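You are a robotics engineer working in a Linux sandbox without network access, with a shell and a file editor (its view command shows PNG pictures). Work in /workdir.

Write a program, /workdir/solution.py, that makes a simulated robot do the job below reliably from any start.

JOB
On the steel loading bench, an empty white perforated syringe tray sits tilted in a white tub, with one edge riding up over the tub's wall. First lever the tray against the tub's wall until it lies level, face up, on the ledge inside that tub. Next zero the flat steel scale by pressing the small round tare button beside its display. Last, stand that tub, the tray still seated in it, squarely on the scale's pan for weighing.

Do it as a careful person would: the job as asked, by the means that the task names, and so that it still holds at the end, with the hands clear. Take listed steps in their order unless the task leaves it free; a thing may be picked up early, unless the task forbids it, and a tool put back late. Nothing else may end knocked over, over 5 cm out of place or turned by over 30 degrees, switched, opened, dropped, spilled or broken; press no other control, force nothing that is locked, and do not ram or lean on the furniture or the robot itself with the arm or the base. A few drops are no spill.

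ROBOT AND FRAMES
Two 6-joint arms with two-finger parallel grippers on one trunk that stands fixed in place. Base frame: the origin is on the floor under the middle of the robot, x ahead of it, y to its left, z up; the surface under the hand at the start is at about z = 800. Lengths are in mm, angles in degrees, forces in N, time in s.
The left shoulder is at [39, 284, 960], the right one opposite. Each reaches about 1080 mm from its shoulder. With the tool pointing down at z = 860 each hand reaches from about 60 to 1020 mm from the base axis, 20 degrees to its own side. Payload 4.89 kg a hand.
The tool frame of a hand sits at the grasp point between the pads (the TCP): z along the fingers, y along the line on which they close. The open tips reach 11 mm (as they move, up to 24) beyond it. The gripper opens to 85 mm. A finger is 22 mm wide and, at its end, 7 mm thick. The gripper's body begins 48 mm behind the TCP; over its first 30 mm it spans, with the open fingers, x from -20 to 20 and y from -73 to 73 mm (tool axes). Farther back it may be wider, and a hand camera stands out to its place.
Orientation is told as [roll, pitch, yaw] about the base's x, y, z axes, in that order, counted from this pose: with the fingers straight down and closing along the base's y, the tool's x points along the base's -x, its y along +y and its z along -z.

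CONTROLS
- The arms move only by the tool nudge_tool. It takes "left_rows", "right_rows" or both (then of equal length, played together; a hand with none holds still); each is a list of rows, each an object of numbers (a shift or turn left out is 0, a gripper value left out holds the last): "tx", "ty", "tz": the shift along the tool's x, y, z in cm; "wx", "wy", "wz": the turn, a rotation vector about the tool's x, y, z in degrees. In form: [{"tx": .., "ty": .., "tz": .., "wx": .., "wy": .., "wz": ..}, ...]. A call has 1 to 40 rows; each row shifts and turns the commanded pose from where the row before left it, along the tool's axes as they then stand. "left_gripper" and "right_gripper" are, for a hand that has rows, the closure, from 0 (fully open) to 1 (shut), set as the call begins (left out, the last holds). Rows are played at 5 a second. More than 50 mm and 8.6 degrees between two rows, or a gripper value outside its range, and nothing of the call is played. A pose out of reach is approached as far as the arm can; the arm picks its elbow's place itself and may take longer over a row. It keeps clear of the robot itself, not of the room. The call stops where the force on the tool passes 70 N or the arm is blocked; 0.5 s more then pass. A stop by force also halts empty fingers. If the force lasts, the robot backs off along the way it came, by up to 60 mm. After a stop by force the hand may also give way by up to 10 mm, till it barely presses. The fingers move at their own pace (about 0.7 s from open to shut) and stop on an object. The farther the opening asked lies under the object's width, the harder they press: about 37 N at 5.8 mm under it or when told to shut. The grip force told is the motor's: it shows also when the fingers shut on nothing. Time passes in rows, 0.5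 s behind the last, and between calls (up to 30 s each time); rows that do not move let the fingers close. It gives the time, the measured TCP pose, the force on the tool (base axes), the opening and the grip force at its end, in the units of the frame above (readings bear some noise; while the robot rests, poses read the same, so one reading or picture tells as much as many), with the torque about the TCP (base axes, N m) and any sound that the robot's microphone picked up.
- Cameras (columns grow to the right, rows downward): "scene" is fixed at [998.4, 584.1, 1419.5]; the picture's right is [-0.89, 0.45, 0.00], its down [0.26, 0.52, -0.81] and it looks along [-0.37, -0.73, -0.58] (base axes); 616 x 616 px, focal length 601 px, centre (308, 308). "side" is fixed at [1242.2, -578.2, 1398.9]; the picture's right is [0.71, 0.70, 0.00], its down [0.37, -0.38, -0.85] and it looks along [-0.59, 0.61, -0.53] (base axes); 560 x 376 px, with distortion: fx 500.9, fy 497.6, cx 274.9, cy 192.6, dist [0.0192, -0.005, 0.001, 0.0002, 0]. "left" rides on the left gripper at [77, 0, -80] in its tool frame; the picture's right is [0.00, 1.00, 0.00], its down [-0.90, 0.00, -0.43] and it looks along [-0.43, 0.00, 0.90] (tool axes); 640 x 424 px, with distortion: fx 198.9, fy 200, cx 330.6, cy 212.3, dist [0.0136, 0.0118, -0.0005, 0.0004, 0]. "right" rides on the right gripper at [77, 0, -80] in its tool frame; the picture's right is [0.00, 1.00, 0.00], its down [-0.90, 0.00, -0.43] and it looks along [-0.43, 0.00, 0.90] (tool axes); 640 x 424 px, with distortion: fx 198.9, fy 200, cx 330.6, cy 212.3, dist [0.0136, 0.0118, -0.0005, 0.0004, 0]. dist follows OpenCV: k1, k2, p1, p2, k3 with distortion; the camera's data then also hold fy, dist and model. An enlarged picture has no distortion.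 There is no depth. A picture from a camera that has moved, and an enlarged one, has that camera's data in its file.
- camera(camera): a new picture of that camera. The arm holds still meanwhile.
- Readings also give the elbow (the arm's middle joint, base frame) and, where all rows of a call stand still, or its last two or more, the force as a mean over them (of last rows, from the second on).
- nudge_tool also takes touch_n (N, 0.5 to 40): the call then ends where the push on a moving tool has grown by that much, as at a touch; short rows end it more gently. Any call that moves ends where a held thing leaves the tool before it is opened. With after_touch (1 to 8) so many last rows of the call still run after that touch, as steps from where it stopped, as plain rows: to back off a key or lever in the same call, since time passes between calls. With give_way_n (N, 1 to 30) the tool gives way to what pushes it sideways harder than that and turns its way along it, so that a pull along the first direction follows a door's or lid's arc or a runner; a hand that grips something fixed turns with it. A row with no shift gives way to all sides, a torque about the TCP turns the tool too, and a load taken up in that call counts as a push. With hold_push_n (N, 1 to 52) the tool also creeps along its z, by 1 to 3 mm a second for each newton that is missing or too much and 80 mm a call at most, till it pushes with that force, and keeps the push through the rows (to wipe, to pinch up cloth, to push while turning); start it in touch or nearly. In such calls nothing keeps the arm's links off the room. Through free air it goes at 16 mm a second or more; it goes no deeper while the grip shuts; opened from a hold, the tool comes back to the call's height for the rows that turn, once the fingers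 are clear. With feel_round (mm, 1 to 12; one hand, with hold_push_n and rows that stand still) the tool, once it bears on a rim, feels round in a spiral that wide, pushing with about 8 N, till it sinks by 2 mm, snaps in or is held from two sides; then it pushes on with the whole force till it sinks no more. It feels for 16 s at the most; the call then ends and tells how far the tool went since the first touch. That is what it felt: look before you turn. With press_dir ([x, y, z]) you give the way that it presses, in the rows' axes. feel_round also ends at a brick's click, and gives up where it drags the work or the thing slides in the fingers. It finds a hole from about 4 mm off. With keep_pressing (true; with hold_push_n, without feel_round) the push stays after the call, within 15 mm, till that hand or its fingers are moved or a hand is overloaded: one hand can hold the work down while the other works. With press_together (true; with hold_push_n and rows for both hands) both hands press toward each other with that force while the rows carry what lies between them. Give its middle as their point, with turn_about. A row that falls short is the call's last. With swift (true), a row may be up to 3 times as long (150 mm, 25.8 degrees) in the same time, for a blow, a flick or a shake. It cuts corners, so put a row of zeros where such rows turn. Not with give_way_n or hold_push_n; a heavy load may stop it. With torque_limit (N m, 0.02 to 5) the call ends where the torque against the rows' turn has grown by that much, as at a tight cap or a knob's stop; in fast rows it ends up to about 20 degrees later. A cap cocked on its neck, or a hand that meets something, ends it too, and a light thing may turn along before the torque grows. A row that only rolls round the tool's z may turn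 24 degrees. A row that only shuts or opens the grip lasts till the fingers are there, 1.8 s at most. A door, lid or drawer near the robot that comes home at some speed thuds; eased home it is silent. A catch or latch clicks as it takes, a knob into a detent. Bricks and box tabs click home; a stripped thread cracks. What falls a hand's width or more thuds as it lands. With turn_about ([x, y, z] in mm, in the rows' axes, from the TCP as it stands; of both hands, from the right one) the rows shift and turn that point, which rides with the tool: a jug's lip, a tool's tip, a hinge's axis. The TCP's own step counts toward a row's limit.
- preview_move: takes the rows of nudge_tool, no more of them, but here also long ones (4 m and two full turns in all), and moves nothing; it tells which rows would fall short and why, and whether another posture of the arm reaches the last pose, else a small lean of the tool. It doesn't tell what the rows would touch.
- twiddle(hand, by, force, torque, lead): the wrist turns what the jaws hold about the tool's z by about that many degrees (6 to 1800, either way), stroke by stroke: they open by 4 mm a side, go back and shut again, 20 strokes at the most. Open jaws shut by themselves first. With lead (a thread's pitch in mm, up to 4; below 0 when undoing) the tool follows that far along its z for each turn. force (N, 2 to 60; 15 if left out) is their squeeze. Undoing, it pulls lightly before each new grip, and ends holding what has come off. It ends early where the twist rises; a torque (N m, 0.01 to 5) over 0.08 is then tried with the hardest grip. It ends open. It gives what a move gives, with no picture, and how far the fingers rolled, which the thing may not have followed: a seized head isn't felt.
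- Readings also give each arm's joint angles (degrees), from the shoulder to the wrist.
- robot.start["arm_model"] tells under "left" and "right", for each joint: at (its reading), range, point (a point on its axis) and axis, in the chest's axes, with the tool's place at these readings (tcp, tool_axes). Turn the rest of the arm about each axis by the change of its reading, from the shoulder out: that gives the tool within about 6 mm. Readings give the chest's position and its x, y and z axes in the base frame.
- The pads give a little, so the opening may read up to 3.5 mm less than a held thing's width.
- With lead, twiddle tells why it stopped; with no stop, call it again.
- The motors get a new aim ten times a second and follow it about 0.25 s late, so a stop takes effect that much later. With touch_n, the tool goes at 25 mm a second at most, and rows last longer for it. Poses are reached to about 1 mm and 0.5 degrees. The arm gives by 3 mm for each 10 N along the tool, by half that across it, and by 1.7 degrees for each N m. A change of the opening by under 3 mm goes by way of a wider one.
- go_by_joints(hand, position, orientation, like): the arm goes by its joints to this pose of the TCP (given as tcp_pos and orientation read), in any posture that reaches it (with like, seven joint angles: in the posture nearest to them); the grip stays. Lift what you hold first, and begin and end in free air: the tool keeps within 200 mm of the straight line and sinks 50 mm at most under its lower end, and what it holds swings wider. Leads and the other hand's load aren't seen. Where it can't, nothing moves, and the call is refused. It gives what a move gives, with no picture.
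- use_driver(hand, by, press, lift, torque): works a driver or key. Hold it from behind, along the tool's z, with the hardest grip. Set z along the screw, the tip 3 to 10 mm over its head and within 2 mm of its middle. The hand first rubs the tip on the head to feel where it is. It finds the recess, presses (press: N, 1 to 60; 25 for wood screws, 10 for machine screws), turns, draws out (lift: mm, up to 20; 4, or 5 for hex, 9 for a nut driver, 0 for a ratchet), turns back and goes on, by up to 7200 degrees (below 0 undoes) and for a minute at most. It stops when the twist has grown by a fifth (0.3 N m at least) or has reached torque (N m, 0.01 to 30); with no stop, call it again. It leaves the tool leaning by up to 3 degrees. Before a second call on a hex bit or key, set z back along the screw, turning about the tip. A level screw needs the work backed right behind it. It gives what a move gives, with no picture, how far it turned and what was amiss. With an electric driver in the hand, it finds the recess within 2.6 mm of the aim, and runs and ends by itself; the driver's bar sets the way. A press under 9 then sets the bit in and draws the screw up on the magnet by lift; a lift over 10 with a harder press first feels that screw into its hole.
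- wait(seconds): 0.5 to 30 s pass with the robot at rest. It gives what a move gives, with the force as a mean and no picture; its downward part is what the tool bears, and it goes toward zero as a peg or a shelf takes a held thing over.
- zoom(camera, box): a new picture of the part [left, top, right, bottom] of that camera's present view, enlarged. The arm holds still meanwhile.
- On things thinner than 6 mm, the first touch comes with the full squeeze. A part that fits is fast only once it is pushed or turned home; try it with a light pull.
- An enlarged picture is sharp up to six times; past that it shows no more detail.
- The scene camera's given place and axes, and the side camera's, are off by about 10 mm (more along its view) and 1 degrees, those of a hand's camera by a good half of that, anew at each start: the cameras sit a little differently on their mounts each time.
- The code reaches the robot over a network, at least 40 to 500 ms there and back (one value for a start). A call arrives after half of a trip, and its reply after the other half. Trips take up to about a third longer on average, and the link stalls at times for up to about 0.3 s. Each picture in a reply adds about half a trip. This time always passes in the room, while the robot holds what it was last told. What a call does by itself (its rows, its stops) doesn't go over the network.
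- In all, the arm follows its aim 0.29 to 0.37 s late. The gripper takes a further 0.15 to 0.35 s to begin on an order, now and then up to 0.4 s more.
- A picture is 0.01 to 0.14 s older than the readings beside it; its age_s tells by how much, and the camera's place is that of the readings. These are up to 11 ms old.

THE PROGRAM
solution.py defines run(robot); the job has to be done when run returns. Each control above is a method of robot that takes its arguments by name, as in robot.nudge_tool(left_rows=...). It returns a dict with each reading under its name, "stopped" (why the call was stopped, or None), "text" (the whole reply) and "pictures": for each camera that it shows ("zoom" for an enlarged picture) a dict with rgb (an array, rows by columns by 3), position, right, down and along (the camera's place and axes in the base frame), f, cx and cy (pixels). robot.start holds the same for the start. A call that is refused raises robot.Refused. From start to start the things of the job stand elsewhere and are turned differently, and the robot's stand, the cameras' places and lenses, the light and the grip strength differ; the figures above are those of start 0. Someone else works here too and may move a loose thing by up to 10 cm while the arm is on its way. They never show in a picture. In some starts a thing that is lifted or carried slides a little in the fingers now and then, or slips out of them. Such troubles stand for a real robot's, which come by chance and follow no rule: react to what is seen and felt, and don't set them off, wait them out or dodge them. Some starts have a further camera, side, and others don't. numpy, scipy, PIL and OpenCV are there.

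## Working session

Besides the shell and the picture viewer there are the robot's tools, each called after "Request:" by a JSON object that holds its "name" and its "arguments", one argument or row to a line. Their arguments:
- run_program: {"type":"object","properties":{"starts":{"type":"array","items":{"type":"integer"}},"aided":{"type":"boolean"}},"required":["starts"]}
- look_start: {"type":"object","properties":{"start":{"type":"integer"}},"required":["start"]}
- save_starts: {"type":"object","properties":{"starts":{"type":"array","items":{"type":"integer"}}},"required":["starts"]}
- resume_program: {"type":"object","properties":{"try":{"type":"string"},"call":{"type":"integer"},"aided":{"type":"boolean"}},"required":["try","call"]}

Start 0 reads:
clock: 0.0
left_tcp_pos: [518.4, 212.9, 1112.2]
left_orientation: [0.0, 0.0, 0.0]
left_wrist_force: [0.5, -0.4, -1.0]
left_torque: [0.01, -0.02, 0.01]
left_finger_gap: 85.6
left_grip_force: 0.0
left_joint angles: [8.8, -0.8, 0.0, 95.3, 94.5, 90.0, 8.8]
left_elbow: [48.5, 415.5, 1382.4]
right_tcp_pos: [505.2, -243.1, 1088.9]
right_orientation: [0.0, 0.0, 0.0]
right_wrist_force: [0.0, -0.1, 0.7]
right_torque: [-0.04, 0.03, 0.03]
right_finger_gap: 84.6
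right_grip_force: 0.0
right_joint angles: [5.5, -3.8, 0.0, 101.6, 97.8, 90.0, 5.5]
right_elbow: [31.8, -415.9, 1385.1]
chest position: [-0.1, 0.0, 960.1]
chest axes: [[1.0, -0.0002, 0.0], [0.0002, 1.0, 0.0], [0.0, 0.0, 1.0]]
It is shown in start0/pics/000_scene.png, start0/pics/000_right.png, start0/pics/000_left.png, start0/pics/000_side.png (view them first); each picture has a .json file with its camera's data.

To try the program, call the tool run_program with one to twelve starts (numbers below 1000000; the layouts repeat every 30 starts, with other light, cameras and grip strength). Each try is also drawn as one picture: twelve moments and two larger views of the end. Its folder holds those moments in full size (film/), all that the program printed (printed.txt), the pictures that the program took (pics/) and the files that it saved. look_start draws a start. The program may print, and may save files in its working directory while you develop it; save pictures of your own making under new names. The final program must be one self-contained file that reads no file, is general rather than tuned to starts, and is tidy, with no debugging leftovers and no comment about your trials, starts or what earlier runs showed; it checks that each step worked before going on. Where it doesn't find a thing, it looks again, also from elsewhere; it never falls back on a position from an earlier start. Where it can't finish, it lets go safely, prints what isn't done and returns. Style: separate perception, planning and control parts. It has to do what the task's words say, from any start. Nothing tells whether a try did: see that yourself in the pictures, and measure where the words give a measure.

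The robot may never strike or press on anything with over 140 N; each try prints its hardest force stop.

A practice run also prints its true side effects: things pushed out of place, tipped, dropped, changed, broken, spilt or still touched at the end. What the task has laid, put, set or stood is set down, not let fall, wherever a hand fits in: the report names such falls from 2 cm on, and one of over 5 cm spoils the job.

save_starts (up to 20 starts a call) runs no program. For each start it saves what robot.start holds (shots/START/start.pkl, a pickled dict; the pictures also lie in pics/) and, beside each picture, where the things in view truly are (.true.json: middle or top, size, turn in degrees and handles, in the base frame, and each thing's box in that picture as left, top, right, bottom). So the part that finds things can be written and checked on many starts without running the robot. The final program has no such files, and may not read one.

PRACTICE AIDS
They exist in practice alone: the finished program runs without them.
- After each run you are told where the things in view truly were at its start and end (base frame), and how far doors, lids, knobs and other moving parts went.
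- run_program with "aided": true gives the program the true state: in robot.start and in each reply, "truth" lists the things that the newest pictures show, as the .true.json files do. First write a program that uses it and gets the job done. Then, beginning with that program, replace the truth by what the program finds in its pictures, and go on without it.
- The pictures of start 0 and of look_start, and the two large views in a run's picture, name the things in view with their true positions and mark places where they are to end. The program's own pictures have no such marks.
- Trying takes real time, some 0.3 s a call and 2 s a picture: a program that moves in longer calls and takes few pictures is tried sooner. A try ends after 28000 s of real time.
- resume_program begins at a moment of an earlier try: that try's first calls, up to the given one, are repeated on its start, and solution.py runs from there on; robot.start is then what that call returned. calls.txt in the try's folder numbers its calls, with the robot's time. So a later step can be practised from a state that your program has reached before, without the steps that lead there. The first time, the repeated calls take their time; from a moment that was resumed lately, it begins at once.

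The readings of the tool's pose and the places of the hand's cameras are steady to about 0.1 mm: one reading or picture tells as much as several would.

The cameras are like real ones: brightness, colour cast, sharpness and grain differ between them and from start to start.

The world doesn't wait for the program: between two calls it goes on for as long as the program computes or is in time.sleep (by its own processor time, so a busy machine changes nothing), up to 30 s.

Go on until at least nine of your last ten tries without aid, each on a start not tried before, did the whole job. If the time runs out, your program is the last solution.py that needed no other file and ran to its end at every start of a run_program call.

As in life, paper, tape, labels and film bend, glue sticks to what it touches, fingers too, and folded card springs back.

```bash
cd /workdir; ls -laR . | head -50; cat start0/pics/*.json; nproc; free -g; python3 -c "import cv2,scipy,numpy;print(cv2.__version__,scipy.__version__,numpy.__version__)"; python3 --version
```

```text
.:
total 16
drwxr-xr-x  4 agent agent 4096 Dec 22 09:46 .
drwxr-xr-x 22 root  root  4096 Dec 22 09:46 ..
drwxr-xr-x  2 agent agent 4096 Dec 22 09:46 pics
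drwxr-xr-x  3 agent agent 4096 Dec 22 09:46 start0

./pics:
total 8
drwxr-xr-x 2 agent agent 4096 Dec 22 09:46 .
drwxr-xr-x 4 agent agent 4096 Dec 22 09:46 ..

./start0:
total 12
drwxr-xr-x 3 agent agent 4096 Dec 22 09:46 .
drwxr-xr-x 4 agent agent 4096 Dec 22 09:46 ..
drwxr-xr-x 2 agent agent 4096 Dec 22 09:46 pics

./start0/pics:
total 1388
drwxr-xr-x 2 agent agent   4096 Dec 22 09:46 .
drwxr-xr-x 3 agent agent   4096 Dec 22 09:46 ..
-rw-r--r-- 1 agent agent    266 Jan  1  1970 000_left.json
-rw-r--r-- 1 agent agent 320088 Jan  1  1970 000_left.png
-rw-r--r-- 1 agent agent    270 Jan  1  1970 000_right.json
-rw-r--r-- 1 agent agent 323913 Jan  1  1970 000_right.png
-rw-r--r-- 1 agent agent    196 Jan  1  1970 000_scene.json
-rw-r--r-- 1 agent agent 473859 Jan  1  1970 000_scene.png
-rw-r--r-- 1 agent agent    272 Jan  1  1970 000_side.json
-rw-r--r-- 1 agent agent 270152 Jan  1  1970 000_side.png
{"position": [441.3, 213.6, 1191.7], "right": [-0.0, 1.0, 0.0002], "down": [0.9022, -0.0, 0.4315], "along": [0.4315, 0.0002, -0.9022], "f": 198.9, "cx": 330.6, "cy": 212.3, "fy": 200.0, "dist": [0.0136, 0.0118, -0.0005, 0.0004, 0], "model": "radial", "age_s": 0.044}{"position": [428.4, -242.4, 1168.5], "right": [0.0001, 1.0, 0.0007], "down": [0.902, -0.0005, 0.4317], "along": [0.4317, 0.0006, -0.902], "f": 198.9, "cx": 330.6, "cy": 212.3, "fy": 200.0, "dist": [0.0136, 0.0118, -0.0005, 0.0004, 0], "model": "radial", "age_s": 0.027}{"position": [998.4, 584.1, 1419.5], "right": [-0.8934, 0.4492, 0.0], "down": [0.2611, 0.5192, -0.8138], "along": [-0.3655, -0.7271, -0.5812], "f": 600.7, "cx": 308.0, "cy": 308.0, "age_s": 0.028}{"position": [1242.2, -578.2, 1398.9], "right": [0.7148, 0.6993, 0.0], "down": [0.368, -0.3761, -0.8504], "along": [-0.5947, 0.6079, -0.5262], "f": 500.9, "cx":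 274.9, "cy": 192.6, "fy": 497.6, "dist": [0.0192, -0.005, 0.001, 0.0002, 0], "model": "radial", "age_s": 0.034}2
               total        used        free      shared  buff/cache   available
Mem:               3           0           3           0           0           3
Swap:              0           0           0
4.12.0 1.16.1 2.3.5
Python 3.13.15
```

View /workdir/start0/pics/000_scene.png

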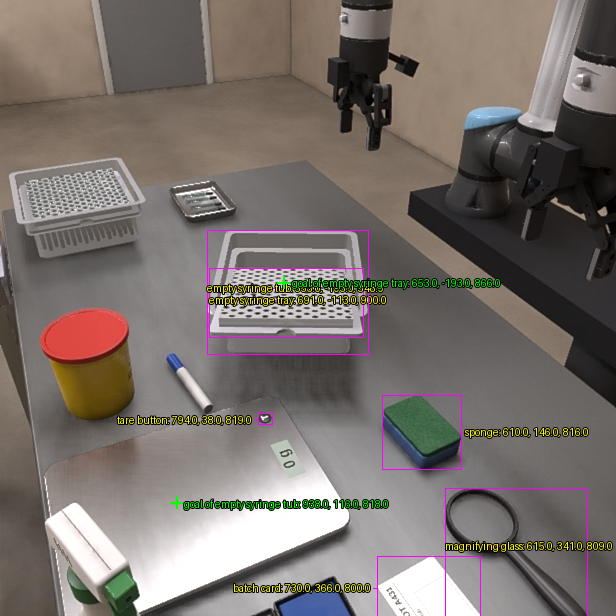

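View /workdir/start0/pics/000_right.png

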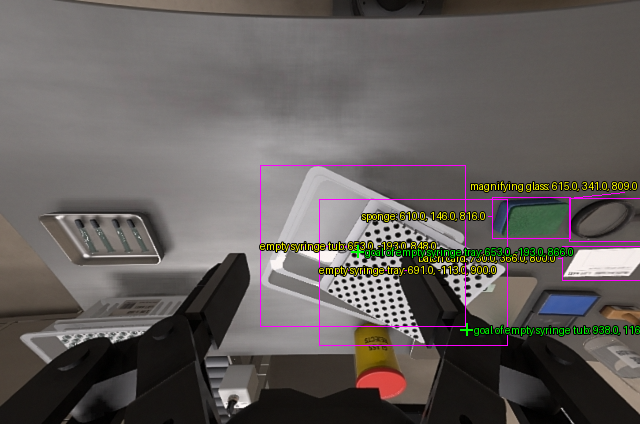

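View /workdir/start0/pics/000_left.png

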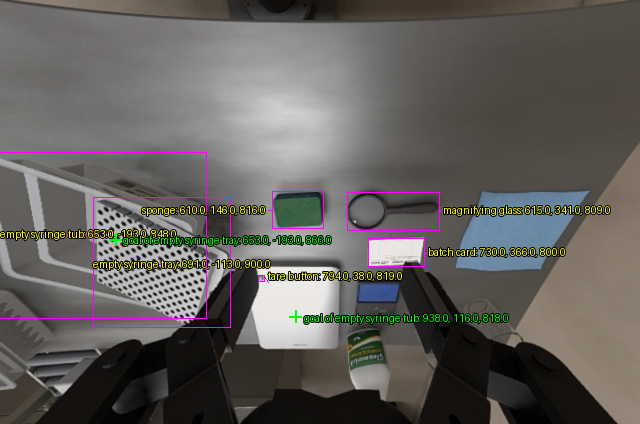

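View /workdir/start0/pics/000_side.png

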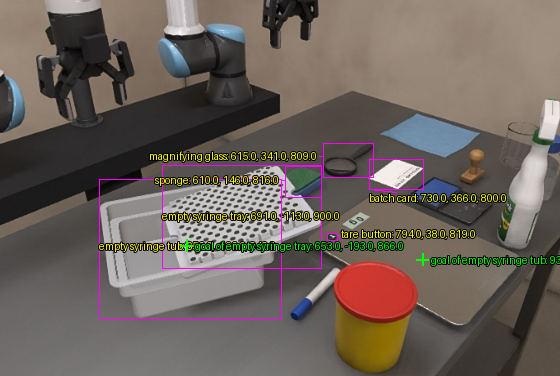

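Request:
{"name": "save_starts", "arguments": {
  "starts": [0,1,2,3,4,5,6,7,8,9,10,11,12,13,14,15,16,17,18,19]
}}

```text
shots/0: start.pkl, pics/000_scene.true.json, pics/000_right.true.json, pics/000_left.true.json, pics/000_side.true.json
shots/1: start.pkl, pics/000_scene.true.json, pics/000_right.true.json, pics/000_left.true.json, pics/000_side.true.json
shots/2: start.pkl, pics/000_scene.true.json, pics/000_right.true.json, pics/000_left.true.json, pics/000_side.true.json
shots/3: start.pkl, pics/000_scene.true.json, pics/000_right.true.json, pics/000_left.true.json, pics/000_side.true.json
shots/4: start.pkl, pics/000_scene.true.json, pics/000_right.true.json, pics/000_left.true.json, pics/000_side.true.json
shots/5: start.pkl, pics/000_scene.true.json, pics/000_right.true.json, pics/000_left.true.json, pics/000_side.true.json
shots/6: start.pkl, pics/000_scene.true.json, pics/000_right.true.json, pics/000_left.true.json, pics/000_side.true.json
shots/7: start.pkl, pics/000_scene.true.json, pics/000_right.true.json, pics/000_left.true.json, pics/000_side.true.json
shots/8: start.pkl, pics/000_scene.true.json, pics/000_right.true.json, pics/000_left.true.json, pics/000_side.true.json
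shots/9: start.pkl, pics/000_scene.true.json, pics/000_right.true.json, pics/000_left.true.json, pics/000_side.true.json
shots/10: start.pkl, pics/000_scene.true.json, pics/000_right.true.json, pics/000_left.true.json, pics/000_side.true.json
shots/11: start.pkl, pics/000_scene.true.json, pics/000_right.true.json, pics/000_left.true.json, pics/000_side.true.json
shots/12: start.pkl, pics/000_scene.true.json, pics/000_right.true.json, pics/000_left.true.json, pics/000_side.true.json
shots/13: start.pkl, pics/000_scene.true.json, pics/000_right.true.json, pics/000_left.true.json, pics/000_side.true.json
shots/14: start.pkl, pics/000_scene.true.json, pics/000_right.true.json, pics/000_left.true.json, pics/000_side.true.json
shots/15: start.pkl, pics/000_scene.true.json, pics/000_right.true.json, pics/000_left.true.json, pics/000_side.true.json
shots/16: start.pkl, pics/000_scene.true.json, pics/000_right.true.json, pics/000_left.true.json, pics/000_side.true.json
shots/17: start.pkl, pics/000_scene.true.json, pics/000_right.true.json, pics/000_left.true.json, pics/000_side.true.json
shots/18: start.pkl, pics/000_scene.true.json, pics/000_right.true.json, pics/000_left.true.json, pics/000_side.true.json
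shots/19: start.pkl, pics/000_scene.true.json, pics/000_right.true.json, pics/000_left.true.json, pics/000_side.true.json
```

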